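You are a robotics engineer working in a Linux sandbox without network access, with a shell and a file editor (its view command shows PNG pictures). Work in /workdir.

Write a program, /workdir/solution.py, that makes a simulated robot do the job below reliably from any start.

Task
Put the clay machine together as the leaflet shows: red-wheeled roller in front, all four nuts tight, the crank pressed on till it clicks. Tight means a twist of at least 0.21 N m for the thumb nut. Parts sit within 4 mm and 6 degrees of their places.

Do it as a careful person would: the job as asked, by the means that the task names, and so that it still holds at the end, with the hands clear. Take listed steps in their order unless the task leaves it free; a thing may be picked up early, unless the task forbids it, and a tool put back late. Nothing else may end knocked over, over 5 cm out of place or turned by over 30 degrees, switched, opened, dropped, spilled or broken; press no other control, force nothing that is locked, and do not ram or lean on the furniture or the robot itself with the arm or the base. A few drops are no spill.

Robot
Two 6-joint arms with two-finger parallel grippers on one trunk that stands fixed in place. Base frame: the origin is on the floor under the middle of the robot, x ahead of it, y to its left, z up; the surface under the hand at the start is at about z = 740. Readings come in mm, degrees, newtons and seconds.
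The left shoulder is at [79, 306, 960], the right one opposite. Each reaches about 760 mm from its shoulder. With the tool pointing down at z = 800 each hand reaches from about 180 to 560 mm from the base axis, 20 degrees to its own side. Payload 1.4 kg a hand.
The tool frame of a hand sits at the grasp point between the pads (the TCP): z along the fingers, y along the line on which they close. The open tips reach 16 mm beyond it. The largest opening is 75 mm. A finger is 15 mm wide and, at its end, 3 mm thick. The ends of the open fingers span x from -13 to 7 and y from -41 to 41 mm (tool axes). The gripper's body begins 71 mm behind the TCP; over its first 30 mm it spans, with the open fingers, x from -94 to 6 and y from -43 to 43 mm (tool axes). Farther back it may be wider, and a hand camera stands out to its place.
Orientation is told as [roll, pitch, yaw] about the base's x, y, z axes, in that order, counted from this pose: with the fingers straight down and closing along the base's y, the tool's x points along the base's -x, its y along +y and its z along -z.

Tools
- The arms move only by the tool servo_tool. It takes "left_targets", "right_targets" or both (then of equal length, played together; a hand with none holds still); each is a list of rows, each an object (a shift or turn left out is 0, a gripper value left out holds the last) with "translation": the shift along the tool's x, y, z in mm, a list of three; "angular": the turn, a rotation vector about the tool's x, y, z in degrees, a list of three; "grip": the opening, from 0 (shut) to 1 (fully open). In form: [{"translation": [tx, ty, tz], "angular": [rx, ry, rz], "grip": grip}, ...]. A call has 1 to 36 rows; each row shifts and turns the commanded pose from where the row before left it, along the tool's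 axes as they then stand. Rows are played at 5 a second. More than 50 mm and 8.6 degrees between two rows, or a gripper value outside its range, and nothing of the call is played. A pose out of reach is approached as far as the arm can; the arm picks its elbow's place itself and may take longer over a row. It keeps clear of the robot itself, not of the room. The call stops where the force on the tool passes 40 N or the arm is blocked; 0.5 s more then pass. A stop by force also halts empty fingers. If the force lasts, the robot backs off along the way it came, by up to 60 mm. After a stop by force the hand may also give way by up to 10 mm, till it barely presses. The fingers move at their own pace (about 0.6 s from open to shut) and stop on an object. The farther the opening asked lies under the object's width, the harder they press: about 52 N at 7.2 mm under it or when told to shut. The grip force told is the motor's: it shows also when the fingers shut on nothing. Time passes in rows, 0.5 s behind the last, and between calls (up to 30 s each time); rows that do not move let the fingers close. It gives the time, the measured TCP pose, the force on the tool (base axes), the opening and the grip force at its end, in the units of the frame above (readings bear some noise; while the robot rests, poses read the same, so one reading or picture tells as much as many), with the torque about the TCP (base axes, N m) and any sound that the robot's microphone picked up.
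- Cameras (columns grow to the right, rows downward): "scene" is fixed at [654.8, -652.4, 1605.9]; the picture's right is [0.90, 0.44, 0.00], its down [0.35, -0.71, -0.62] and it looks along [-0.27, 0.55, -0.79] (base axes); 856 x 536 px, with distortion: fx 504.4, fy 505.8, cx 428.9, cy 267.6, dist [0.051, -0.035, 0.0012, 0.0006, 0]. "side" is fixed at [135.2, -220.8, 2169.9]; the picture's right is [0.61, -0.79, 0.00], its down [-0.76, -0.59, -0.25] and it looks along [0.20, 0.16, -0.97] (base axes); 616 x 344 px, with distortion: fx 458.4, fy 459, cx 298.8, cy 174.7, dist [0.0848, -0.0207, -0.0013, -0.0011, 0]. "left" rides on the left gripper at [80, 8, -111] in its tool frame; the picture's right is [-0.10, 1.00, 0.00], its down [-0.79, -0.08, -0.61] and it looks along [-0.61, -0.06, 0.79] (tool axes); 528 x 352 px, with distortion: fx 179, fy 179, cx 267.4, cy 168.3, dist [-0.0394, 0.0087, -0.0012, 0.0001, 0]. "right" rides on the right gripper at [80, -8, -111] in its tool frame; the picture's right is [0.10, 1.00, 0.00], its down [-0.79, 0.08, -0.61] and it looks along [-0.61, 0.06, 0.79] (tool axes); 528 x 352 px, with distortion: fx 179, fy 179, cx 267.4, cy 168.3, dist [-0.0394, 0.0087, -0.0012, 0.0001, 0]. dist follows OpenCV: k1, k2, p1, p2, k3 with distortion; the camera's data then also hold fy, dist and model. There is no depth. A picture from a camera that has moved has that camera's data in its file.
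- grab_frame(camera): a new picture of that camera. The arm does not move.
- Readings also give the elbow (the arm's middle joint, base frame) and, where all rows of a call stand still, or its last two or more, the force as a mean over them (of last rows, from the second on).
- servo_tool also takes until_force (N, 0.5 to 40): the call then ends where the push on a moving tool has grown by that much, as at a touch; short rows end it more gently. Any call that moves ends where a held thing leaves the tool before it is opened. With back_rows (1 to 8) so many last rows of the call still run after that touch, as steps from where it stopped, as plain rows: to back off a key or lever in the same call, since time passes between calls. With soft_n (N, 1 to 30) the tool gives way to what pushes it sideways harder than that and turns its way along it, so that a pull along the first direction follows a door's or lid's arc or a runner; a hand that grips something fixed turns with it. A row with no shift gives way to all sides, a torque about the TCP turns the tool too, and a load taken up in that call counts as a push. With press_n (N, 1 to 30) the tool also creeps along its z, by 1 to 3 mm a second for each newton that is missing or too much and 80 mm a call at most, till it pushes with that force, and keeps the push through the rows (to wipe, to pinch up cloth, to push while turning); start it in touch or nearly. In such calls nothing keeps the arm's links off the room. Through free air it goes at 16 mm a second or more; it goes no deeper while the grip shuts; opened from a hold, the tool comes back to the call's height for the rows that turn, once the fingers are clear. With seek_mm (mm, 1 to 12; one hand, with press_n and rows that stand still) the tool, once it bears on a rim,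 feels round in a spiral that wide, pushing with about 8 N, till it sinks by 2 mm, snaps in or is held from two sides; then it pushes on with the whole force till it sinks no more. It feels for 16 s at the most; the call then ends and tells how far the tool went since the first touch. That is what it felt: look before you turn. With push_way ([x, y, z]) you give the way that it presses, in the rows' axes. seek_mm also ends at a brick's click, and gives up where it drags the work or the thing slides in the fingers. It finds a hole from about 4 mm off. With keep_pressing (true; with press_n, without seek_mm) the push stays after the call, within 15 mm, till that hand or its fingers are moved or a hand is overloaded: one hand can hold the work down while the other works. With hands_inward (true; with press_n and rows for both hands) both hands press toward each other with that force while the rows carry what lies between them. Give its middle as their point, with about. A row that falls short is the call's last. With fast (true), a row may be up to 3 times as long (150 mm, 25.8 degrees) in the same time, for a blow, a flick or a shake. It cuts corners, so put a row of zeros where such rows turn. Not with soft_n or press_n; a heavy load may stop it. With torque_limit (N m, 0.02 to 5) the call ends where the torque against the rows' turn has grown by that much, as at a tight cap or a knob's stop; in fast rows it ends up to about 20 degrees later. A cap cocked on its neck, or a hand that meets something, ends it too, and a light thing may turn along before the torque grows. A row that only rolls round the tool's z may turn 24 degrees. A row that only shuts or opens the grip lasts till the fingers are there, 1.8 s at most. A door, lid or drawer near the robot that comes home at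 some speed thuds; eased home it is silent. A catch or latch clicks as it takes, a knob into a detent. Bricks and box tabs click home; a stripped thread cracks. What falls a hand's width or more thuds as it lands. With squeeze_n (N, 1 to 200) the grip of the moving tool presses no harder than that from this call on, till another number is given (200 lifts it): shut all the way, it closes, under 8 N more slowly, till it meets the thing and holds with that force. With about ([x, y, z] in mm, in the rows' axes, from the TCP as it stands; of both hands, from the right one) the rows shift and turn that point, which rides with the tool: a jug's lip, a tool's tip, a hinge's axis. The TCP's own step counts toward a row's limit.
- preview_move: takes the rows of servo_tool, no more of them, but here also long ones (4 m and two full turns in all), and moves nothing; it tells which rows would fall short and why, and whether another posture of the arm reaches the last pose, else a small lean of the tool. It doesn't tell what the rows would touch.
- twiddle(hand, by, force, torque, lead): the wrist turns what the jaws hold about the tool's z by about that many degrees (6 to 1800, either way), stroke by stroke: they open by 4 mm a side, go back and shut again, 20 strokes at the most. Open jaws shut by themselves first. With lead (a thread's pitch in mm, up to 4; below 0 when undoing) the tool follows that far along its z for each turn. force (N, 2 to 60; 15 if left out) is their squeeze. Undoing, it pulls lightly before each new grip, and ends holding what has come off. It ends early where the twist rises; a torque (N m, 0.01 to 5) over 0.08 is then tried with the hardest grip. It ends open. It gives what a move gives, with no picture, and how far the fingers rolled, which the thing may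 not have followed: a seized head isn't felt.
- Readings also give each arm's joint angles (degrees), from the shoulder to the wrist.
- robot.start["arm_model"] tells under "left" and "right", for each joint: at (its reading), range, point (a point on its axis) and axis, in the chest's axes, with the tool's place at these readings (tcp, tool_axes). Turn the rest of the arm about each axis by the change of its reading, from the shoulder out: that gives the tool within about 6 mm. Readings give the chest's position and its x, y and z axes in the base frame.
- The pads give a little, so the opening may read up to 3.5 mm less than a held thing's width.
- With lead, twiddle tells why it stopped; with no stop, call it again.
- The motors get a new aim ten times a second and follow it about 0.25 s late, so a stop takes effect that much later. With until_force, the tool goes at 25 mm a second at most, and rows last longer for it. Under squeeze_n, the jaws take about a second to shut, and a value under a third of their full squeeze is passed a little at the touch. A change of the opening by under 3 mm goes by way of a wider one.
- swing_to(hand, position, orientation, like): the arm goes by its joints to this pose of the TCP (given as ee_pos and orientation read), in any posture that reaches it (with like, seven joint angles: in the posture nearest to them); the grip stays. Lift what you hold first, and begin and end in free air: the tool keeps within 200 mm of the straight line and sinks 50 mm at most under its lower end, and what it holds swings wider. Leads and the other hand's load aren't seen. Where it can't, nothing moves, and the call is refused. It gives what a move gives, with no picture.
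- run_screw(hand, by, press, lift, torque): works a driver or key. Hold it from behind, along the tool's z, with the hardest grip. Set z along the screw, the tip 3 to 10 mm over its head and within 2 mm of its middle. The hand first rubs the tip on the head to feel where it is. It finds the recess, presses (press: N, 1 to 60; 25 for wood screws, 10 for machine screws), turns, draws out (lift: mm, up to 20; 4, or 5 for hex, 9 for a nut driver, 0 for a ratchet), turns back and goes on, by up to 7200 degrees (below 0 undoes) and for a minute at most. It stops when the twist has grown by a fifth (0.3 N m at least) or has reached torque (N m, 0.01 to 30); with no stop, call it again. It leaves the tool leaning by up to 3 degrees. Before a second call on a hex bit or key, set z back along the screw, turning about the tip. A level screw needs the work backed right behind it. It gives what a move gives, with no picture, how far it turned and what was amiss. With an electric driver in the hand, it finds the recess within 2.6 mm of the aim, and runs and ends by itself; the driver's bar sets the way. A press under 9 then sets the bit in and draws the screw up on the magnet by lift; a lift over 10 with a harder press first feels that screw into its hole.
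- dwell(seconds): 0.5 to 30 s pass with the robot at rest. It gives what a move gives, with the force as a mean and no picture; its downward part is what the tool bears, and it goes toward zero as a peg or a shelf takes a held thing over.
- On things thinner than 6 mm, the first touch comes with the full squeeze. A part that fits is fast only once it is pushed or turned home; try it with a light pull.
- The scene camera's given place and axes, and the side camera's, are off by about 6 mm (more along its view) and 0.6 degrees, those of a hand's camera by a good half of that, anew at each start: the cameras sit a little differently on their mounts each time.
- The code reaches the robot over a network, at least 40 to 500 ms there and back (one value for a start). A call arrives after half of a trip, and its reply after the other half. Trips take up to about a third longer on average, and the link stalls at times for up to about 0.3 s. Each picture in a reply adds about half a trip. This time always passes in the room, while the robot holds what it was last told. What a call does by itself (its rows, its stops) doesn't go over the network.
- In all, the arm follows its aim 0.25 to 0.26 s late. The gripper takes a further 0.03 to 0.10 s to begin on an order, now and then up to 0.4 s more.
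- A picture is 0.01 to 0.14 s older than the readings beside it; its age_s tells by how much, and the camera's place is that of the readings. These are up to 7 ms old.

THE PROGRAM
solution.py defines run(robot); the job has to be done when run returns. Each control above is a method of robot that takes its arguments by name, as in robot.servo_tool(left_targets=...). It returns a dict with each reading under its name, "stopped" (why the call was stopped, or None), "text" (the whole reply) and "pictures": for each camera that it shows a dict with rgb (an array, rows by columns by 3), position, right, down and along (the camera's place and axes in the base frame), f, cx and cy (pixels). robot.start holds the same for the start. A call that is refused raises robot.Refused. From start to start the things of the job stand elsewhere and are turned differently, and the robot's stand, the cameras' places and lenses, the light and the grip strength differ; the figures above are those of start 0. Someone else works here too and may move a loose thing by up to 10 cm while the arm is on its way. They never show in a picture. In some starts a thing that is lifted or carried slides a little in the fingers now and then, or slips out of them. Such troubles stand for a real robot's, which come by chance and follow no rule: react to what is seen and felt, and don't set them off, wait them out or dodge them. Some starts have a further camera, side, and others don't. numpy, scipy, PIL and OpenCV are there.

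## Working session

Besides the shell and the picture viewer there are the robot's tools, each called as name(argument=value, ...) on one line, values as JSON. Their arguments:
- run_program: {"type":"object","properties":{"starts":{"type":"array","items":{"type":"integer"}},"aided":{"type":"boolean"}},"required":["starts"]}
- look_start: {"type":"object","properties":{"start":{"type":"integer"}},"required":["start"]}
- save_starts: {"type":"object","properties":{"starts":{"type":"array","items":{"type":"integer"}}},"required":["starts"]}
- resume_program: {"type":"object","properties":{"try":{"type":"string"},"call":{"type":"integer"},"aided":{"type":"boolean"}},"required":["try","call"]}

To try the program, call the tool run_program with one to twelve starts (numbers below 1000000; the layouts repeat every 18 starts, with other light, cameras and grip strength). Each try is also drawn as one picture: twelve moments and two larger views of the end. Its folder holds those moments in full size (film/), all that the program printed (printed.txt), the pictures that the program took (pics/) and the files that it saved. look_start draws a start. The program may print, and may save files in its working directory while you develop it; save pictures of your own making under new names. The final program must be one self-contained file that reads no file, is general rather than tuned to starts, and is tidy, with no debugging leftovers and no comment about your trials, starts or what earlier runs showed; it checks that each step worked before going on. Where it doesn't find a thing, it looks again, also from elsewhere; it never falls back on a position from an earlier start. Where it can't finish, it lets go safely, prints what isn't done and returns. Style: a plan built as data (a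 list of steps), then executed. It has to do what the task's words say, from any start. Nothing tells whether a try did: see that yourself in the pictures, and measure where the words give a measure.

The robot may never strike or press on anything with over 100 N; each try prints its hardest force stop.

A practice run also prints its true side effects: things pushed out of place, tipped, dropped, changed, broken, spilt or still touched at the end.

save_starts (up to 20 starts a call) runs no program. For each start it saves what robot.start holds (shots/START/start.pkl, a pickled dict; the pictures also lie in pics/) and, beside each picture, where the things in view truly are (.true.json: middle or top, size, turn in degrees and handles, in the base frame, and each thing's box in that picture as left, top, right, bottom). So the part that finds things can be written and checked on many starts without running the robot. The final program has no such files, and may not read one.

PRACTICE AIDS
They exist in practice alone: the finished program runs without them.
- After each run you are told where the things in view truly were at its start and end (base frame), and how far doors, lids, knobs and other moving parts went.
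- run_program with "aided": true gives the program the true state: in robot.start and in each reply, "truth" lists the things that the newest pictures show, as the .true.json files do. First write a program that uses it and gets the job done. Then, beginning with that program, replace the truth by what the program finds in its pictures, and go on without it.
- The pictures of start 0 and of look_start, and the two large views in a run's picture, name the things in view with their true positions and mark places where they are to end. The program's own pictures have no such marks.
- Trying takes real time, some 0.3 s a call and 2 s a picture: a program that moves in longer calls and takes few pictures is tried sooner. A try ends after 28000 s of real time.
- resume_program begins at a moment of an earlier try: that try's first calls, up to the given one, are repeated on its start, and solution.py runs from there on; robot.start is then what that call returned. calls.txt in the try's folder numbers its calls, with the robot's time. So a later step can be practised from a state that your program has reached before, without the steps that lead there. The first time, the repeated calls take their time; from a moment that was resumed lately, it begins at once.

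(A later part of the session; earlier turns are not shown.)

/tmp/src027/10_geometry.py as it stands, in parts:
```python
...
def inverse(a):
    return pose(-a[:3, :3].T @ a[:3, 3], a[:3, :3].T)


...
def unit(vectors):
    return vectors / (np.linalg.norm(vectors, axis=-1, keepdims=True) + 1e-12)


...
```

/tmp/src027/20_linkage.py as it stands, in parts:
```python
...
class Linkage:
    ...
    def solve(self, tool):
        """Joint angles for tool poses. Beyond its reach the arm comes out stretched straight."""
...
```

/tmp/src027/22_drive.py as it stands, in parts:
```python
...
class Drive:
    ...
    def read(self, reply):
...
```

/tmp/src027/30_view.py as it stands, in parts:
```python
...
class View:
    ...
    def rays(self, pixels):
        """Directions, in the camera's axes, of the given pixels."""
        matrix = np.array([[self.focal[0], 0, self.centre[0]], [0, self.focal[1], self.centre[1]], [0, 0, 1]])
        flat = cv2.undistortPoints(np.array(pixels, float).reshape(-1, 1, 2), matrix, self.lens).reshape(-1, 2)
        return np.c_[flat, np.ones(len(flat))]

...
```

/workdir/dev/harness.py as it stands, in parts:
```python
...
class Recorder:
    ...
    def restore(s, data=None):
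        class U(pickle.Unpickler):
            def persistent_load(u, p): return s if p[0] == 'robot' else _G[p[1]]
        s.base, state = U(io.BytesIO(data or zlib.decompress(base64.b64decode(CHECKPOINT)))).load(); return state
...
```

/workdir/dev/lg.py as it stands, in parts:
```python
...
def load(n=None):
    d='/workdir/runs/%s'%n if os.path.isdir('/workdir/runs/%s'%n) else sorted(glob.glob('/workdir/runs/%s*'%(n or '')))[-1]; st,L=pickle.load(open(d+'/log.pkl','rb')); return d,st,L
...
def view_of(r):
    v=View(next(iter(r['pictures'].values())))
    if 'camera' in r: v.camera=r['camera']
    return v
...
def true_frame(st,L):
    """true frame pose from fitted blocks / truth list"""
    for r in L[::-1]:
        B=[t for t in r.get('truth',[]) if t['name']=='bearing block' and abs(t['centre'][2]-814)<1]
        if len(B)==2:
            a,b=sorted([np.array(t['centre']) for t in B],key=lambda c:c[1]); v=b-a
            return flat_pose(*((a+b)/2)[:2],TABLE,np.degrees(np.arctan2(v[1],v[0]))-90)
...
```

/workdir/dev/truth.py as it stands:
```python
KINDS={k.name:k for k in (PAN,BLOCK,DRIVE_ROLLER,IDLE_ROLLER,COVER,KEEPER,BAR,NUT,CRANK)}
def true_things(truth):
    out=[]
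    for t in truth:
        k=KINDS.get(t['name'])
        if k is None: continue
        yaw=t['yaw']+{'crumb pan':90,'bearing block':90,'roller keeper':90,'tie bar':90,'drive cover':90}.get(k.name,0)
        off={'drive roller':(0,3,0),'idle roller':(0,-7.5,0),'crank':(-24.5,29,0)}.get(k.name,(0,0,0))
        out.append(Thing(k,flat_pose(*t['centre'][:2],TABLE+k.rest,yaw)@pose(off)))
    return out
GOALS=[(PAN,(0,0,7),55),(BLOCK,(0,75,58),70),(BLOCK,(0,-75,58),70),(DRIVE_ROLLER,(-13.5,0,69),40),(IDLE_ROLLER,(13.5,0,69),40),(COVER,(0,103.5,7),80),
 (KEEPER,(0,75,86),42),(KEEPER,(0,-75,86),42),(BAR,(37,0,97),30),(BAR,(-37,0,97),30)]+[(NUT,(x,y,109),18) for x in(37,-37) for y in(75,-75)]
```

```bash
cd /workdir && cat src/60_handling.py src/65_nuts.py src/70_crank.py src/80_plan.py; cat dev/x8.py dev/mk.sh dev/harness.py
```

```text
# ---------------------------------------------------------------- taking and setting down

def close_on(hand, thing, grip, way):
    """Comes down around a part and shuts the fingers on it."""
    aim = way.tool
    hand.glide(aim, pace=6, grip=way.opening)
    for _ in range(3):
        miss = hand.tool()[:3, 3] - way.tool[:3, 3]
        hand.robot.note(miss=miss)  # dev
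        if np.hypot(*miss[:2]) < 3 and -3 < miss[2] < 1.5:
            break
        aim = shifted(aim, -0.6 * np.clip(miss, -4, 4))
        hand.glide(lifted(aim, 12), aim, pace=5, free=False)
    width = hand.grip(0)
    if not grip.width - 4 < width < grip.width + 3:
        hand.grip(way.opening)
        raise Setback(f"the fingers closed to {width:.0f} mm on the {thing.kind.name}")
    tool, hold = hand.tool(), pose(grip.spot + 5 * EZ, turn(EZ, grip.azimuth))
    lying, across = way.place @ hold, tool[:3, 1]
    along = unit(np.cross(across, EZ))
    squared = np.c_[along, across, np.cross(along, across)] if grip.width < 30 else lying[:3, :3]
    centred = lying[:3, 3] - across * ((lying[:3, 3] - tool[:3, 3]) @ across)
    hand.grasped = hand.held = inverse(tool) @ pose(centred, squared) @ inverse(hold)
    hand.load, hand.hold, hand.drive.weight = thing, grip, thing.kind.weight


def take(bench, trip):
    """Picks a part up from where it lies."""
    hand, thing, grip = trip.hand, trip.thing, trip.grip

    def way():
        found = way_to_take(hand, thing, grip, bench.others(thing))
        if found.tool is None:
            raise Setback(f"the {thing.kind.name} cannot be taken as planned")
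        return found

    bench.robot.tag = "take " + thing.kind.name  # dev
    bench.make_way(hand)
    for move, height, sigma in ((hand.travel, 75, spread([9, 9, 1], [0.5, 0.5, 4])),
                                (hand.glide, 28, spread([2, 2, 0.5], [0.5, 0.5, 1]))):
        chosen = way()
        move(hand.within_reach(lifted(chosen.tool, height)), grip=chosen.opening)
        view = bench.observe(hand)
        if not bench.locate(hand, view, thing, sigma):
            bench.lose(thing)
            bench.take_stock([view])
            raise Setback(f"the {thing.kind.name} is not where it was")
    close_on(hand, thing, grip, way())
    hand.glide(hand.within_reach(lifted(hand.tool(), 45)))


def let_go(hand, place, wider=7.0):
    """Opens the fingers a little and draws them up clear of the part."""
    thing, hand.load, hand.drive.weight = hand.load, None, 0.0
    thing.place = place
    hand.drive.relax()
    hand.grip(hand.drive.width + wider)
    tool = hand.tool()
    hand.glide(lifted(tool, 25), hand.within_reach(lifted(tool, 70)), pace=8, free=False)


def hover(bench, hand, place):
    """Brings the held part to a place in the air, and makes sure how it is held."""
    hand.travel(hand.within_reach(place @ inverse(hand.held)))
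    if not bench.check_load(hand, bench.observe(hand)):
        raise Setback(f"the {hand.load.kind.name} does not sit in the fingers as it should")


def lay_down(bench, hand, spot):
    bench.robot.tag = "lay"  # dev
    hand.travel(hand.within_reach(lifted(spot, 40) @ inverse(hand.held)))
    bench.check_load(hand, bench.observe(hand))
    hand.glide(hand.within_reach(lifted(spot, -3) @ inverse(hand.held)), pace=5, free=False)
    let_go(hand, levelled(hand.load_place(), spot[2, 3]), 16)


# ---------------------------------------------------------------- fitting parts into the machine

def find_way_in(bench, hand, mouth, axes=np.eye(3), catch=1.4):
    """Brings the held part against the mouth of a close fit, touch by touch, until it sinks in.

    The part goes in against the third of the axes (machine axes); along the first two it must come within catch
    millimetres of the mouth. Each touch on the rim makes the spots around it less likely.
    """
    axes = bench.frame.place[:3, :3] @ axes
    out, shape = axes[:, 2], hand.load.kind.shape
    lever = np.radians(shape.high.max() - 10) if hand.load.kind in (BLOCK, KEEPER, BAR) else 0.0
    spots = lattice(span(6, 0.4), span(6, 0.4))
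    sight = axes[:, :2].T @ (mouth @ inverse(hand.held) @ inverse(hand.mount))[:3, 2]
    doubt = np.linalg.inv(0.8 ** 2 * np.eye(2) + 1.3 ** 2 * np.outer(sight, sight))
    chances = (1 + np.einsum("ni,ij,nj->n", spots, doubt, spots) / 4) ** -3
    caught = np.exp(-0.5 * ((spots[:, None] - spots) ** 2).sum(2) / np.hypot(0.6 * catch, 0.5) ** 2)
    drift, twist = np.zeros(2), 0.0
    for touch in range(24):
        wanted = spots[(caught @ chances).argmax()]
        swivel = (0, 0.6, -0.6)[touch % 3] * (touch >= 12)
        aim = pose(mouth[:3, 3] + axes[:, :2] @ (wanted - drift), turn(out, swivel - twist) @ mouth[:3, :3]) @ inverse(hand.held)
        hand.glide(shifted(aim, 9 * out), shifted(aim, -10 * out), pace=4, free=False)
        place = hand.load_place()
        landed = axes.T @ (place[:3, 3] - mouth[:3, 3])
        askew = np.degrees(rotvec(place[:3, :3] @ mouth[:3, :3].T) @ out) - swivel
        bench.robot.note(touch=(wanted, landed, askew))  # dev
        if -6 < landed[2] < -1.6:
            hand.glide(shifted(aim, -19 * out), pace=4, free=False)
            bench.robot.note(touch=(wanted, axes.T @ (hand.load_place()[:3, 3] - mouth[:3, 3]), askew))  # dev
        if (hand.load_place() - mouth)[:3, 3] @ out < -6:
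            return
        fair = 0.85 * np.exp(-(lever * askew / catch) ** 2)
        chances = chances * (1 - fair * np.exp(-(((spots - landed[:2]) ** 2).sum(1) / catch ** 2) ** 2))
        drift += 0.5 * np.clip(landed[:2] - wanted, -3, 3)
        twist += 0.4 * np.clip(askew, -1, 1)
        if touch % 4 == 3:
            hand.glide(shifted(hand.tool(), 14 * out), free=False)
            bench.check_load(hand, bench.observe(hand))
    hand.glide(shifted(hand.tool(), 25 * out), free=False)
    raise Setback(f"the {hand.load.kind.name} does not go in")


def onto_studs(bench, hand, mouth):
    """Starts a part on its studs; gives the mouth's place as it was felt."""
    find_way_in(bench, hand, mouth)
    return shifted(mouth, (hand.load_place() - mouth)[:3, 3] * (1, 1, 0))


def into_slots(bench, hand, mouth):
    """Starts a roller between the blocks: one end first and against its block, then the other."""
    along, back = bench.frame.place[:3, 1], inverse(hand.held)
    tilts = {end: pose(mouth[:3, 3], turn(bench.frame.place[:3, 0], -5 * end) @ mouth[:3, :3]) @ back for end in (1, -1)}
    end = min(tilts, key=lambda end: hand.strain(lifted(tilts[end], 10)))
    clear = shifted(tilts[end], -2.5 * end * along)
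    hand.glide(lifted(clear, 16), clear, pace=4, free=False)
    bench.robot.note(touch=(np.zeros(2), as_six(inverse(mouth) @ hand.load_place())[:3], end))  # dev
    level = shifted(mouth, 3 * end * along)
    hand.glide(shifted(tilts[end], 4 * end * along), lifted(level, -9) @ back, pace=3, free=False)
    bench.robot.note(touch=(np.zeros(2), as_six(inverse(mouth) @ hand.load_place())[:3], end))  # dev
    return mouth


def into_bay(bench, hand, mouth):
    """Starts a part that has room around it; gives the place to aim at so that it arrives in the middle."""
    hand.glide(lifted(mouth, -10) @ inverse(hand.held), pace=8)
    return shifted(mouth, -0.6 * np.clip((hand.load_place() - mouth)[:3, 3], -2, 2) * (1, 1, 0))


def release_height(bench, hand, tool):
    """How high above a pose the fingers have room to open."""
    points = carry(tool, gripper_points(round(hand.hold.width + 5)))
    return next((h for h in range(0, 22, 2) if clearance(points + h * EZ, bench.others()) > 0.3), 22)


def lower(bench, hand, goal):
    """Slides the held part down to its goal in stages, easing off where it binds; tells what is left."""
    stalls = 0
    while True:
        place = hand.load_place()
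        left = place[2, 3] - goal[2, 3]
        if left < 1.5 or stalls == 3:
            return left
        aim = lifted(goal, max(left - 18, -4)) @ inverse(hand.held)
        hand.glide(*([lifted(goal, left + 5) @ inverse(hand.held)] if stalls else []), aim, pace=5, free=False)
        stalls = stalls + 1 if place[2, 3] - hand.load_place()[2, 3] < min(5, left / 2) else 0
        bench.robot.note(seat=(goal[2, 3] - TABLE, as_six(inverse(goal) @ hand.load_place())))  # dev


def set_in(bench, hand, step):
    """Brings the held part down to its seat, lets go of it and sees that it lies right; if not, it starts over."""
    thing, grip = hand.load, hand.hold
    bench.robot.tag = "set " + thing.kind.name  # dev
    for _ in range(3):
        way = step.way(bench, hand, grip)
        if way.tool is None:
            raise Setback(f"the {thing.kind.name} cannot be set in as planned")
        goal = way.tool @ inverse(grip.tool)
        hover(bench, hand, lifted(goal, step.entry + 20))
        goal = lifted(step.start(bench, hand, lifted(goal, step.entry)), -step.entry)
        lower(bench, hand, lifted(goal, release_height(bench, hand, goal @ inverse(hand.held))))
        rise = hand.load_place()[2, 3] - way.place[2, 3]
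        let_go(hand, way.place)
        seen = bench.inspect(hand, thing, rise)
        if seen is None:
            bench.lose(thing)
            raise Setback(f"the {thing.kind.name} is not in the machine")
        if seen[2, 3] - way.place[2, 3] < 5.5 and tilt_of(seen) < 5:
            thing.fitted = True
            return
        place = lifted(way.place, seen[2, 3] - way.place[2, 3])
        again = Way(0, place @ inverse(way.place) @ way.tool, place, grip.width + 10)
        hand.glide(hand.within_reach(lifted(again.tool, 30)), grip=again.opening)
        close_on(hand, thing, grip, again)
        hand.glide(lifted(way.tool, step.entry + 12), free=False)
    raise Setback(f"the {thing.kind.name} does not settle in its place")
# ---------------------------------------------------------------- tightening the nuts

THREAD_PITCH, THREAD_LENGTH = 1.25, 7.5
TIGHT, AIMED_TWIST = 0.21, 0.3


def around(seat, azimuths, heights, grip):
    """The poses of a hand that holds a nut at these azimuths and heights over its seat."""
    azimuths, heights = np.broadcast_arrays(azimuths, heights)
    return np.array([seat @ flat_pose(0, 0, height, azimuth) for azimuth, height in zip(azimuths, heights)]) @ grip.tool


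def best_stroke(bench, nut, seat):
    """The hand and grip that turn a nut best, and the azimuths at which a stroke begins and ends."""
    azimuths, strokes = np.arange(175, -180, -5), []
    for hand, grip in product(bench.hands, grips_of(NUT.holds)):
        tools = around(seat, azimuths, 0, grip)
        fine = np.maximum(hand.strain(tools), hand.strain(lifted(tools, 16))) < 1.3
        points = gripper_points(46)
        for index in np.flatnonzero(fine):
            fine[index] = clearance(carry(tools[index], points[points[:, 2] < -10]), bench.others(nut)) > 5
        edges = np.flatnonzero(np.diff(np.r_[0, fine, 0])).reshape(-1, 2)
        for first, beyond in edges:
            middle, half = azimuths[first:beyond].mean(), min(2.5 * (beyond - first - 1), 85)
            strokes.append((2 * half - 2 * max(grip.pitch - 22, 0) - max(15 - grip.pitch, 0), hand, grip, middle + half, middle - half))
    if not strokes:
        raise Setback("no hand can turn the nut")
    return max(strokes, key=lambda stroke: stroke[0])[1:]


def arc(start, end):
    """Azimuths, row by row, of a turn that begins and ends gently."""
    steps = np.r_[0.4, np.ones(int(abs(end - start) / 7.4)), 0.6, 0.25]
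    return start + (end - start) * np.cumsum(steps) / steps.sum()


def tighten(bench, nut, seat):
    """Turns a nut down its stud stroke by stroke, until two grips in a row meet the twist that is asked for."""
    hand, grip, first, last = best_stroke(bench, nut, seat)
    drive = hand.drive
    bench.robot.tag = "tighten"  # dev
    bench.make_way(hand)
    hand.travel(hand.within_reach(around(seat, [first], 45, grip)[0]), grip=46)
    bench.observe(hand)

    def azimuth():
        return yaw_of(inverse(seat) @ hand.tool() @ inverse(grip.tool))

    turned, drift, stops = 0.0, np.zeros(3), 0
    while turned < 1.6 * 360 * THREAD_LENGTH / THREAD_PITCH and stops < 6:
        height = max(THREAD_LENGTH - THREAD_PITCH * turned / 360, 0)
        if turned:
            back = arc(azimuth(), first)
            heights = height + 10 * np.r_[np.minimum(np.arange(1, len(back) + 1) / 3, 1), 1 - eased(4)]
            drive.follow(hand.curve(shifted(around(seat, np.r_[back, [first] * 4], heights, grip), -drift)), free=False)
        else:
            hand.glide(around(seat, [first], height, grip)[0], pace=6)
        miss = (hand.tool() - around(seat, [first], height, grip)[0])[:3, 3]
        drift += 0.6 * np.clip(miss, -5, 5)
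        bench.robot.note(miss=miss)  # dev
        if np.linalg.norm(miss) > 5:
            turned += 0.1
            stops += 0.5
            continue
        if not grip.width - 4 < hand.grip(0) < grip.width + 3:
            hand.grip(46)
            raise Setback("the fingers do not meet the nut")
        aims, _ = drive.leading(hand.curve(around(seat, arc(first, last), height - 3, grip)), drive.angles)
        drive.send([*aims, aims[-1]], torque_limit=AIMED_TWIST)
        stroke, twist, stopped = first - azimuth(), drive.torque[2], "torque" in str(drive.reply["stopped"])
        turned += max(stroke, 0.1)
        bench.robot.note(stroke=(stroke, turned, twist, drive.reply["stopped"]))  # dev
        if drive.adrift:
            drive.anchor()
        drive.send([drive.resting(drive.angles), drive.resting(drive.angles)], {1: 46})
        if stopped and stops >= 1 and stroke < 30:
            hand.glide(lifted(hand.tool(), 25), hand.within_reach(lifted(hand.tool(), 70)), free=False)
            return turned, twist
        stops = stops + 1 if stopped else 0
    raise Setback("the nut does not come tight")


def screw_on(bench, hand, step):
    """Starts the held nut on its stud and tightens it."""
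    nut, seat = hand.load, bench.frame.place @ pose(step.seat)
    bench.robot.tag = "set nut"  # dev
    way = step.way(bench, hand, hand.hold)
    if way.tool is None:
        raise Setback("the nut cannot be set on as planned")
    hover(bench, hand, lifted(way.place, step.entry + 20))
    lower(bench, hand, lifted(onto_studs(bench, hand, lifted(way.place, step.entry)), THREAD_LENGTH - step.entry))
    let_go(hand, seat, 16)
    nut.fitted = True
    bench.robot.say("   tight", tighten(bench, nut, seat))  # dev
# ---------------------------------------------------------------- pressing the crank on

def way_to_press(hand, grip, seat, others, reach):
    """The best way to bring the crank to its seat from reach mm outside; it may stand at any angle on its shaft."""
    angles = np.arange(-30, 91, 7.5)
    places = np.array([seat @ pose(rotation=turn(EY, angle)) for angle in angles])
    tools = places @ grip.tool
    outside = shifted(tools, -reach * seat[:3, 1])
    costs = np.maximum(hand.strain(tools), hand.strain(outside)) + (90 - angles) / 200

    def crowded(index):
        points = carry(tools[index], gripper_points(round(grip.width + 8)))
        return crowding(min(clearance(points, others), points[:, 2].min() - TABLE), 8)

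    cost, index = cheapest(costs, crowded)
    return Way() if index is None else Way(cost, tools[index], places[index])


def press_on(bench, hand, step):
    """Starts the held crank on the shaft and presses it home, harder and harder until it clicks."""
    crank, drive, out = hand.load, hand.drive, -bench.frame.place[:3, 1]
    bench.robot.tag = "crank"  # dev
    way = step.way(bench, hand, hand.hold)
    if way.tool is None:
        raise Setback("the crank cannot be brought to its shaft as planned")
    hover(bench, hand, shifted(way.place, (step.entry + 18) * out))
    find_way_in(bench, hand, shifted(way.place, step.entry * out), np.c_[EX, EZ, -EY])
    offset = (hand.load_place() - way.place)[:3, 3]
    home = hand.calibration.angles(shifted(way.place, offset - out * (offset @ out)) @ inverse(hand.held))
    lead = drive.leading([home], hand.calibration.angles(shifted(hand.tool(), 10 * out)))[0][0]
    for force in range(0, 33, 4):
        drive.send(np.linspace(drive.aim, lead + drive.yielding(home, -force * out), 5)[[1, 2, 3, 4, 4]])
        bench.robot.say("   press", force, six(inverse(way.place) @ hand.load_place()), drive.force, drive.width, drive.heard, drive.reply["stopped"], [(t["centre"], t["yaw"], t["tilt"]) for t in drive.reply.get("truth", []) if t["name"] in ("crank", "drive roller")])  # dev
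        if "click" in drive.heard or drive.reply["stopped"]:
            break
    clicked = "click" in drive.heard
    drive.send(np.linspace(drive.aim, drive.resting(drive.angles), 6)[1:])
    let_go(hand, way.place, 10)
    crank.fitted = True
# ---------------------------------------------------------------- the plan

@dataclass
class Step:
    name: str
    kind: Kind
    seat: tuple                   # its place in the machine's axes
    entry: float                  # how far from its seat it meets the machine
    fit: object = set_in
    start: object = onto_studs

    def way(self, bench, hand, grip):
        seat = bench.frame.place @ pose(self.seat)
        others = [thing for thing in bench.others() if thing.fitted or thing.kind is not self.kind]
        if self.fit is press_on:
            return way_to_press(hand, grip, seat, others, self.entry + 12)
        return way_to_set(hand, self.kind, grip, seat, others, self.entry + 12)


PLAN = [
    Step("crumb pan", PAN, (0, 0, 8.5), 40, start=into_bay),
    Step("left bearing block", BLOCK, (0, STUD_Y, 60), 67),
    Step("right bearing block", BLOCK, (0, -STUD_Y, 60), 67),
    Step("red-wheeled roller", DRIVE_ROLLER, (-13.5, 0, 72), 27, start=into_slots),
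    Step("blue-wheeled roller", IDLE_ROLLER, (13.5, 0, 72), 27, start=into_slots),
    Step("drive cover", COVER, (0, 103.5, 8), 80, start=into_bay),
    Step("left roller keeper", KEEPER, (0, STUD_Y, 88), 39),
    Step("right roller keeper", KEEPER, (0, -STUD_Y, 88), 39),
    Step("rear tie bar", BAR, (STUD_X, 0, 99.5), 27.5),
    Step("front tie bar", BAR, (-STUD_X, 0, 99.5), 27.5),
    Step("rear left nut", NUT, (STUD_X, STUD_Y, 111.5), 15.5, screw_on),
    Step("front left nut", NUT, (-STUD_X, STUD_Y, 111.5), 15.5, screw_on),
    Step("rear right nut", NUT, (STUD_X, -STUD_Y, 111.5), 15.5, screw_on),
    Step("front right nut", NUT, (-STUD_X, -STUD_Y, 111.5), 15.5, screw_on),
    Step("crank", CRANK, (-13.5, -94, 72), 15, press_on),
]


def choose_trip(bench, step):
    """The best first trip among all loose parts of the step's kind."""
    kind, seat = step.kind, bench.frame.place @ pose(step.seat)
    loose = [thing for thing in bench.things if thing.kind is kind and not thing.fitted]
    if not loose:
        raise Setback(f"no {kind.name} is to be seen")
    setting = cache(lambda hand, grip: step.way(bench, hand, grip).cost)
    for holds in (kind.holds, kind.holds + kind.makeshifts):
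        trip = min((plan_carry(bench.hands, thing, holds, bench.others(thing), setting, bench.ground) for thing in loose),
                   key=lambda trip: trip.cost + trip.thing.distance(seat) / 1000)
        if trip.cost < 7:
            break
    if trip.cost == np.inf:
        raise Setback(f"no hand can bring the {kind.name} to its place")
    return trip


def free_hands(bench):
    """Lays back what a hand still holds, and notes what it has lost."""
    for hand in bench.hands:
        if hand.load is not None and hand.grip(0) < hand.hold.width - 4:
            bench.things.remove(hand.load)
            hand.load, hand.drive.weight = None, 0.0
        if hand.load is not None:
            lay_down(bench, hand, hand.load.place)


def carry_out(bench, step):
    """Does one step of the plan, trying again after each setback; tells whether it is done."""
    for _ in range(8):
        try:
            free_hands(bench)
            bench.search(step.kind)
            trip = choose_trip(bench, step)
            bench.robot.say(step.name, trip.hand.side, "cost %.1f" % trip.cost, "az", trip.grip.azimuth, "pitch", trip.grip.pitch, trip.grip.spot, None if trip.spot is None else six(trip.spot))  # dev
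            take(bench, trip)
            if trip.spot is None:
                step.fit(bench, trip.hand, step)
                return True
            lay_down(bench, trip.hand, trip.spot)
        except (Setback, bench.robot.Refused) as setback:
            print(f"{step.name}: {str(setback)[:90]}")
            bench.robot.say("SETBACK", step.name, setback)  # dev
    return False
def run(robot):
    b=Bench(robot); b.get_ready(); robot.say('missing',[k.name for k in b.missing()])
    for i,step in enumerate(PLAN):
        robot.checkpoint(str(i),(b,i))
        if not carry_out(b,step): break
    robot.checkpoint('end',(b,i)); b.make_way(); b.overview()
#!/bin/bash
# [CK=path/ck_x.pkl] mk.sh [extra files]: dev build
cd /workdir; (for f in src/*.py; do cat $f; echo; echo; done; cat dev/truth.py "$@" dev/harness.py
[ -n "$CK" ] && python -c "import base64,zlib;print('CHECKPOINT=%r'%base64.b64encode(zlib.compress(open('$CK','rb').read())))") > solution.py; python -c "import ast;ast.parse(open('solution.py').read())"

# ---- dev harness
import pickle, time, traceback, io, base64, zlib
_G = globals()
class _P(pickle.Pickler):
    def persistent_id(s, o):
        if isinstance(o, Recorder): return ('robot',)
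        if isinstance(o, Kind): return ('name', next(k for k, v in _G.items() if v is o))
        if isinstance(o, type) and _G.get(o.__name__) is o and o.__module__ == Kind.__module__: return ('name', o.__name__)
class Recorder:
    def __init__(s, robot):
        s.robot, s.start, s.Refused, s.log, s.tag, s.base = robot, robot.start, robot.Refused, [], '', 0
    def __getattr__(s, name):
        if name.startswith('__'): raise AttributeError(name)
        def call(**kw):
            rep = getattr(s.robot, name)(**kw)
            s.log.append(dict(rep, call=name, args=kw, tag=s.tag, n=s.base + len(s.log) + 1))
            return rep
        return call
    def note(s, **kw):
        if s.log: s.log[-1].update(kw)
    def say(s, *a):
        with open('said.txt', 'a') as f: print('[%d]' % (s.base + len(s.log)), *a, file=f)
    def save(s): pickle.dump((s.start, s.log), open('log.pkl', 'wb'))
    def checkpoint(s, name, state):
        f = io.BytesIO(); n = s.base + len(s.log); _P(f).dump((n, state)); open('ck_%s.pkl' % name, 'wb').write(f.getvalue()); s.say('checkpoint', name, 'call', n)
    def restore(s, data=None):
        class U(pickle.Unpickler):
            def persistent_load(u, p): return s if p[0] == 'robot' else _G[p[1]]
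        s.base, state = U(io.BytesIO(data or zlib.decompress(base64.b64decode(CHECKPOINT)))).load(); return state
np.set_printoptions(precision=2, suppress=True, linewidth=200)
def six(a): return as_six(a) * [1, 1, 1, 57.3, 57.3, 57.3]
if 'run' in _G:
    _run = run
    def run(robot):
        rec = Recorder(robot)
        try: _run(rec)
        finally: rec.save()
```

```bash
cd /workdir && cat /tmp/b.py; cat dev/lg.py dev/env.py dev/q10.py dev/d2.py dev/p4.py dev/tr.py; ls runs | tail -20
```

```text
exec(open('/workdir/dev/lg.py').read())
def beam(p): return Shape().box((p['x0'],p['x1']),(-p['y'],p['y']),(p['z0'],p['z1'])).finish()
p=dict(x0=-110,x1=110,y=float(sys.argv[1]),z0=float(sys.argv[2]),z1=float(sys.argv[3])); p['x0'],p['x1']=map(float,sys.argv[4:6])
ims=[]
d,st,L=load('027_start3'); b=Recorder(Rb).restore(open(d+'/ck_0.pkl','rb').read())[0]; W=b.frame.place@inverse(true_frame(st,L))
for n in (3,4,8,14,124):
    r=L[n-1]; v=view_of(r); c=r['args']['camera']
    if c in b.fixed: v.camera=b.fixed[c]
    im=overlay(v,[(beam(p),inverse(v.camera)@W)],k=1,box=(0,0,528,344) if c!='scene' else (150,100,678,444),gain=1.6); ims.append(im)
d,st,L=load('027_start17'); v=View(st['pictures']['scene']); ims.append(overlay(v,[(beam(p),inverse(v.camera))],k=1,box=(100,150,628,494),gain=1.6))
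sheet(ims,3,'v/a.png')
exec(open('/workdir/dev/env.py').read()); exec(open('/workdir/dev/truth.py').read()); exec(open('/workdir/dev/harness.py').read())
def load(n=None):
    d='/workdir/runs/%s'%n if os.path.isdir('/workdir/runs/%s'%n) else sorted(glob.glob('/workdir/runs/%s*'%(n or '')))[-1]; st,L=pickle.load(open(d+'/log.pkl','rb')); return d,st,L
def brief(L,a=0,b=None):
    for r in L[a:b]:
        if r['call']=='grab_frame': print(r['n'],r['tag'],'pic',r['args']['camera'],np.round(r.get('frame',0),2),r.get('part',(0,0,0))[:3],r.get('load',(0,0,0))[:3]); continue
        h='left' if 'left_targets' in r['args'] or r['args'].get('hand')=='left' else 'right'
        print(r['n'],r['tag'],h[0],len(r['args'].get(h+'_targets',[])),'t%.1f'%r['time_s'],r[h+'_ee_pos'],np.array(r[h+'_joint angles'])[JOINTS],r[h+'_width'],r[h+'_contact_force'],r['stopped'] or '')
def view_of(r):
    v=View(next(iter(r['pictures'].values())))
    if 'camera' in r: v.camera=r['camera']
    return v
def show(L,idx,F,extra=(),box=None,k=3,cols=2,out='v/a.png',size=None,gain=1.2):
    ims=[]
    for i in idx:
        r=next(x for x in L if x['n']==i); v=view_of(r); items=[]
        if 'load' in r: items.append((KINDS[r['load'][0]].shape,r['mount']@r['load'][3]))
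        if 'part' in r: items.append((KINDS[r['part'][0]].shape,inverse(v.camera)@r['part'][3]))
        if F is not None: items.append((FRAME.shape,inverse(v.camera)@F))
        items+=[(s,inverse(v.camera)@T) for s,T in extra]
        ims.append(overlay(v,items,box=box,k=k,size=size,gain=gain))
    sheet(ims,cols,out)
class Rb: start=None; Refused=None
def bench_of(d):
    f=sorted(glob.glob(d+'/ck_*.pkl'),key=os.path.getmtime)[-1]; return Recorder(Rb).restore(open(f,'rb').read())[0]
def true_frame(st,L):
    """true frame pose from fitted blocks / truth list"""
    for r in L[::-1]:
        B=[t for t in r.get('truth',[]) if t['name']=='bearing block' and abs(t['centre'][2]-814)<1]
        if len(B)==2:
            a,b=sorted([np.array(t['centre']) for t in B],key=lambda c:c[1]); v=b-a
            return flat_pose(*((a+b)/2)[:2],TABLE,np.degrees(np.arctan2(v[1],v[0]))-90)
def centre(k): return (k.shape.low+k.shape.high)/2
import sys,glob,pickle,json,os,time
sys.path.insert(0,'/workdir/dev')
for _f in sorted(glob.glob('/workdir/src/*.py')): exec(compile(open(_f).read(),_f,'exec'))
from show import pics,sheet
from zoom import zoom
np.set_printoptions(precision=2,suppress=True,linewidth=200)
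def overlay(v,items,box=None,k=3,gain=1.2,size=None):
    pts=[];cols=[(255,0,255),(255,255,0),(0,255,0),(0,255,255),(255,80,0)]
    for i,(s,T) in enumerate(items):
        P,_=v.visible_edges(s,T,[o for j,o in enumerate(items) if j!=i]); 
        if len(P): pts.append((v.project(carry(T,P)),cols[i%5]))
    if box is None:
        A=np.vstack([p for p,_ in pts]) if pts else np.array([[264,100.]]); c=(A.min(0)+A.max(0))/2; w,h=size or (np.ptp(A,axis=0)+30).astype(int)
        x0=int(np.clip(c[0]-w/2,0,v.size[0]-w));y0=int(np.clip(c[1]-h/2,0,v.size[1]-h)); box=(x0,y0,x0+w,y0+h)
    return zoom(v.rgb,box,k,pts,grid=False,gain=gain)
def bundle(build,p,free,views,places,sig,widths=(2,1.5,1,1,.7,.7),verbose=True):
    p=dict(p); places=list(places); n=len(free); G=list(places)
    for w in widths:
        s=build(p); alt=[]
        for k in free:
            a=build({**p,k:p[k]+1e-6}); a.points=np.array([x[0] for x in a.samples])[s.kept]; a.tangents=s.tangents; alt.append(a)
        data=[]
        for v,T in zip(views,places):
            eye=inverse(T)[:3,3]; P,D=s.contours(eye); keep=v.shows(carry(T,P))&~s.hides(eye,P)
            J,o,st=match_edges(v,P[keep],D[keep],T,np.ceil(2*w+1))
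            Js=np.stack([((a.contours(eye)[0]-P)[keep]*J[:,:3]).sum(1)*1e6 for a in alt],1); data.append((Js,J,o,st))
        x=np.zeros(n+6*len(views))
        for it in range(6):
            H=np.diag(np.r_[np.ones(n)*.05,np.tile(1/sig**2,len(views))]); b=-H@np.r_[np.zeros(n),np.concatenate([as_six(inverse(g)@T) for g,T in zip(G,places)])]; sc=[]
            for i,(Js,J,o,st) in enumerate(data):
                ix=np.r_[np.arange(n),n+6*i+np.arange(6)]; A=np.c_[Js,J]; f,wt=best_peaks(o,st,A@x[ix],w)
                H[np.ix_(ix,ix)]+=(A.T*wt)@A; b[ix]+=A.T@(wt*f); sc.append(wt.mean())
            x=np.linalg.solve(H,b)
        for k,d in zip(free,x): p[k]+=d
        places=[T@nudge(x[n+6*i:n+6*i+6]) for i,T in enumerate(places)]
    if verbose: print({k:(round(float(p[k]),2),round(float(e),2)) for k,e in zip(free,np.sqrt(np.diag(np.linalg.inv(H))))},np.array(sc))
    return p,places
# pan shape test: refit logged pan pictures
exec(open('/workdir/dev/lg.py').read())
def pan2(o=0.0,i=1.3,bottom=False,r=5,top=20):
    shape = Shape().box((-26.3, 26.3), (-61.3, 61.3), (0, 1.2))
    for side in (-1, 1):
        shape.box((side * 26.6, side * 27.2), (-58, 58), (0, 19.6)).box((-23, 23), (side * 61.6, side * 62.2), (0, 19.6))
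    shape.samples=[]
    for inset in (o,i):
        if inset is None: continue
        c=[(sx*(27.5-r)+(r-inset)*np.cos(a),sy*(62.5-r)+(r-inset)*np.sin(a),top) for q,(sx,sy) in enumerate(((1,1),(-1,1),(-1,-1),(1,-1))) for a in np.radians(90*q+np.array([0,45,90]))]
        shape.line(np.array(c+c[:1]))
    if bottom:
        for s in(-1,1): shape.line(np.array([(-21,s*61.5,1.),(21,s*61.5,1.)]))
    return shape.finish()
data=[]
for d in sorted(glob.glob('runs/027_*')):
    if not os.path.exists(d+'/log.pkl'): continue
    st,L=pickle.load(open(d+'/log.pkl','rb')); T=true_frame(st,L)
    if T is None: continue
    F=bench_of(d).frame.place; w=75
    for r in L[:90]:
        if r['call']!='grab_frame': w=r[('left' if 'left_targets' in r['args'] else 'right')+'_width']; continue
        key='load' if 'load' in r else 'part' if 'part' in r else None
        if key and r[key][0]=='crumb pan' and r['frame'][1]>150:
            v=view_of(r); v.mask_gripper(r['mount'],w)
            P=r['mount']@r['load'][3]@inverse(nudge(r['load'][4])) if key=='load' else inverse(v.camera)@r['part'][3]
            tr=[t for t in r['truth'] if 'pan' in t['name']]
            if tr and r[key][1]>.4: data.append((d[9:],r['n'],'load' if key=='load' else 'seat' if 'seen' in r else 'table',v,P,F,carry(inverse(T),tr[0]['centre'])))
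def test(shape,verbose=False):
    out={}
    for d,n,key,v,P,F,t in data:
        sc=[(FRAME.shape,inverse(v.camera)@F)] if key=='seat' else []
        f=fit_shape(v,shape,P,spread([3,4,4],[4,4,3]),sc); W=inverse(F)@v.camera@f.place; c=carry(W,(0,0,10)); e=c-t
        fw=unit((c-(inverse(F)@v.camera)[:3,3])*[1,1,0]); out.setdefault(key,[]).append([e@fw,e@np.cross(EZ,fw),e[2],f.score])
        if verbose: print(d,n,key,np.round(out[key][-1],2),round(tilt_of(W),1))
    for k,v in out.items(): print('  ',k,len(v),np.median(v,0),np.std(v,0)[:3])
if __name__=='__main__':
  print('old');test(PAN.shape)
  for kw in (dict(),dict(bottom=True),dict(i=None),dict(o=None),dict(o=-.2,i=1.5),dict(o=-.2,i=1.5,bottom=True)): print(kw); test(pan2(**kw))
exec(open('/workdir/dev/sv.py').read())
for d in sorted(glob.glob('runs/%s'%sys.argv[1])):
    b,V,T=survey_data(d); true=true_things(T); F=b.frame.place; t0=time.time()
    leaf=leaflet_in(V[:4],F); t1=time.time(); standing=[b.frame,Thing(LEAFLET,leaf)]; S=[]; per=[]
    for v in V:
        v.tints=tints_of(v,F); s=list(parts_in(v,PARTS,F@pose((-20,0,0)),(280,520),standing)); S+=s; per.append(s)
    t2=time.time(); found=agree_on(S,{k:k.count for k in PARTS})
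    off=np.median([min((f.place[:3,3]-t.place[:3,3] for t in true if t.kind is f.kind),key=np.linalg.norm) for f in found],0)
    for t in true: t.place=pose(off)@t.place
    print(d,'t %.1f %.1f'%(t1-t0,t2-t1),'leaf',six(leaf)[[0,1,5]]-[*off[:2],0],[(t['centre'][:2],t['yaw']+90) for t in T if t['name']=='leaflet'],'per view',[sum(any(alike(t,x) for _,x in s) for t in true) for s in per])
    line=[]
    for t in true:
        m=[f for f in found if alike(t,f)]
        line.append('%s %s'%(t.kind.name.split()[-1],'%.2f/%.0f'%(m[0].merit,m[0].distance(t.place)) if m else 'MISSED'))
    print('  ',*line,sep=', ')
    print('   WRONG',[(f.kind.name,six(f.place)[[0,1,5]],round(f.merit,2)) for f in found if not any(alike(t,f) for t in true)],'rivals',[(x.kind.name,round(x.merit,2),round(min(x.distance(t.place) for t in true))) for m,x in sorted(S,key=lambda s:-getattr(s[1],'merit',0)) if hasattr(x,'merit') and not any(alike(t,x) for t in true)][:6])
# offline planner test on all layouts
exec(open('/workdir/dev/lg.py').read())
FR=json.load(open('dev/frames.json'))
def stub(n,rng=None):
    st=pickle.load(open('shots/%d/start.pkl'%n,'rb')); T={}
    for f in glob.glob('shots/%d/pics/*.true.json'%n):
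        j=json.load(open(f)); j=j if isinstance(j,list) else j['things']
        for t in j: T[t['name'],tuple(t['centre'])]=t
    class R: start=st
    b=Bench.__new__(Bench); b.robot=Recorder(type('R',(),dict(start=st,Refused=None))); b.hands=[]
    for side in('left','right'):
        h=Hand.__new__(Hand); h.side=side; h.drive=Drive(b.robot,side); h.linkage=h.drive.linkage; h.calibration=Calibration(h.linkage,pose((500,0,TABLE))); h.load=None
        if rng is not None: h.calibration.values=h.calibration.USUAL+rng.normal(size=30)*h.calibration.SPREAD*np.r_[[.4]*6,[.7]*24]
        b.hands.append(h)
    f=FR[str(n)] if isinstance(FR,dict) else FR[n]
    F=flat_pose(403,460,TABLE,45) if n==3 else flat_pose(510 if f[0]<535 else 560,round((f[1]+10)/50)*50-10,TABLE)
    b.frame=Thing(FRAME,F,True); 
    cf='/tmp/leaf%d.npy'%n
    if not os.path.exists(cf): np.save(cf,leaflet_in([View(p) for k,p in st['pictures'].items() if k in('scene','side')],F))
    b.things=[b.frame,Thing(LEAFLET,np.load(cf)@pose((-8,0,0)),True)]+true_things(T.values()); b.phantoms=[]
    b.hands=[h for h in b.hands if h.distance(F[:3,3])<760]
    b.ground=ConvexHull(np.vstack([t.points()[:,:2] for t in b.things if t.kind is not LEAFLET]))
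    return b
if __name__=='__main__':
  for n in map(int,sys.argv[2:]):
    b=stub(n,np.random.default_rng(int(sys.argv[1])+n) if int(sys.argv[1]) else None); out=[]; t0=time.time()
    for s in PLAN:
        txt=''
        for k in range(4):
            try: trip=choose_trip(b,s)
            except Setback as e:
                ts=[t for t in b.things if t.kind is s.kind and not t.fitted]; txt+=' FAIL%s'%[tuple(six(t.place)[[0,1,5]].round().astype(int).tolist()) for t in ts]
                if ts: ts[0].place=b.frame.place@pose(s.seat); ts[0].fitted=True
                break
            txt+=' %s%.1f'%(trip.hand.side[0],trip.cost)
            if trip.spot is None: trip.thing.place=b.frame.place@pose(s.seat); trip.thing.fitted=True; break
            trip.thing.place=trip.spot
        if 'FAIL' in txt or k>0 or trip.cost>3: out.append(s.name.replace('roller keeper','keeper').replace('bearing ','')+txt)
    print(n,'t%.0f'%(time.time()-t0),'; '.join(out),flush=True)
# python dev/tr.py RUN a b [names]: calls with truth of named things
exec(open('/workdir/dev/lg.py').read())
d,st,L=load(sys.argv[1]); a,b=int(sys.argv[2]),int(sys.argv[3]); names=sys.argv[4:]
last=None
for r in L:
    T=[(t['name'][:9],[int(x) for x in t['centre']],int(t['yaw']),t['tilt']) for t in r.get('truth',[]) if any(n in t['name'] for n in names)]
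    if a<=r['n']<=b:
        ex={k:(np.round(r[k],1) if k=='miss' else r[k]) for k in ('miss','touch','seat','stroke','seen','heard') if r.get(k) is not None and (k!='heard' or r[k])}
        ex={k:(tuple(np.round(x,1).tolist() if not isinstance(x,(str,type(None))) else (x and x[:30]) for x in v) if isinstance(v,tuple) else (v.round(1).tolist() if isinstance(v,np.ndarray) else v)) for k,v in ex.items()}
        if r['call']=='grab_frame':
            s='pic %s'%r['args']['camera']
            if 'frame' in r: s+=' frame %.2f %d mv %s'%(*r['frame'],(r['moved']*[1,1,1,57,57,57]).round(1))
            if 'part' in r: s+=' part %.2f %d %s y%.0f t%.0f paint %.2f'%(*r['part'][1:3],r['part'][3][:3,3].round(),yaw_of(r['part'][3]),tilt_of(r['part'][3]),r.get('paint',-1))
            if 'load' in r: s+=' load %.2f %d %s slid %s'%(*r['load'][1:3],(r['load'][4]*[1,1,1,57,57,57]).round(1),r['load'][5])
            if 'stock' in r: s+=' stock '+str([(n[:8],p[:2,3].round().tolist(),round(yaw_of(p)),round(m,2)) for n,p,m in r['stock']])
        else:
            h='left' if 'left_targets' in r['args'] or r['args'].get('hand')=='left' else 'right'
            s='%s %d %s w%.1f %s'%(h[0],len(r['args'].get(h+'_targets',[])),np.round(r[h+'_ee_pos']).astype(int),r[h+'_width'],(r['stopped'] or '')[:50])
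        print(r['n'],r['tag'][:8],s,ex or '',[t for t in T if t not in (last or [])] or '')
    if T and r['n']>=a: last=T
025_start16
025_start5
026_start0
026_start13
026_start16
026_start3
026_start5
026_start9
027_start0
027_start1
027_start10
027_start12
027_start14
027_start16
027_start17
027_start2
027_start3
027_start5
027_start6
027_start9
```

View /workdir/v/a.png

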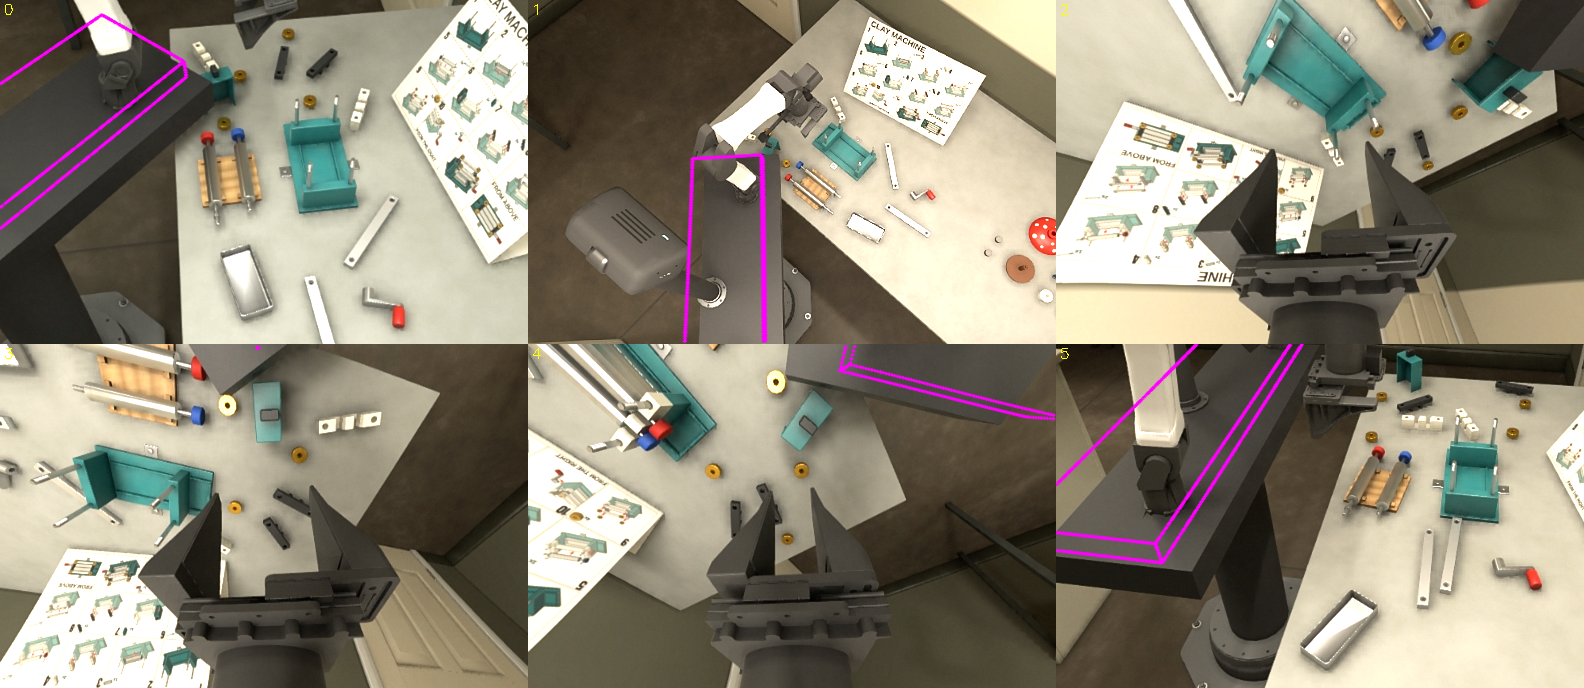

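```bash
cd /workdir && cat > /tmp/b2.py <<'E'
exec(open('/workdir/dev/lg.py').read())
d,st,L=load('027_start3'); b=Recorder(Rb).restore(open(d+'/ck_0.pkl','rb').read())[0]; W=b.frame.place@inverse(true_frame(st,L))
A=np.zeros((3,3));B=np.zeros(3)
for n,px in ((3,(150+212,100+85)),(4,(252,155)),(14,(222,45))):
    r=L[n-1]; v=view_of(r); c=r['args']['camera']
    if c in b.fixed: v.camera=b.fixed[c]
    cam=inverse(W)@v.camera; dd=unit(cam[:3,:3]@v.rays(px)[0]); M=np.eye(3)-np.outer(dd,dd); A+=M;B+=M@cam[:3,3]
print(np.linalg.solve(A,B))
E
python /tmp/b2.py; python /tmp/b.py 415 790 840 -110 135
```

```text
[164.23 430.62 849.51]
```

View /workdir/v/a.png

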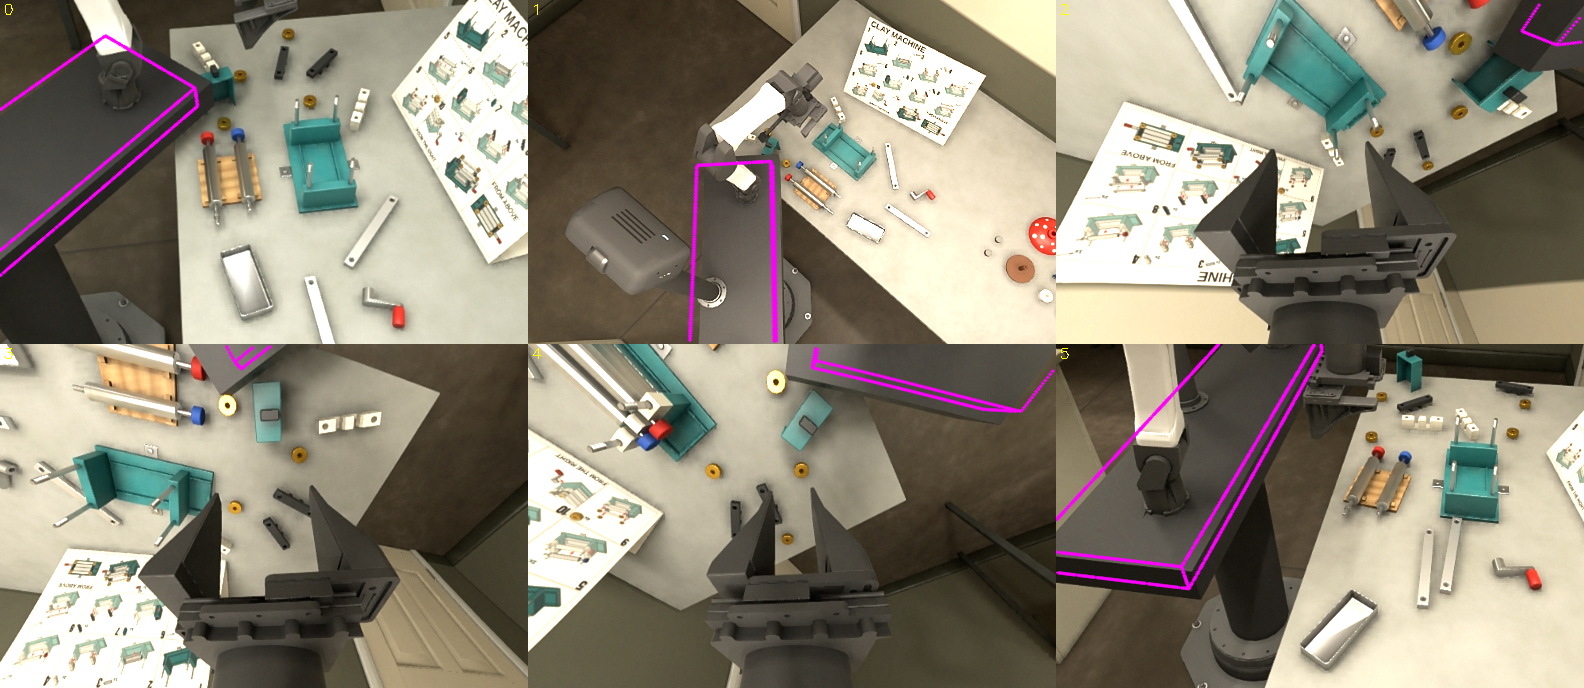

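```bash
cd /workdir && python /tmp/b.py 432 800 850 -160 160
```

```text
(no output)
```

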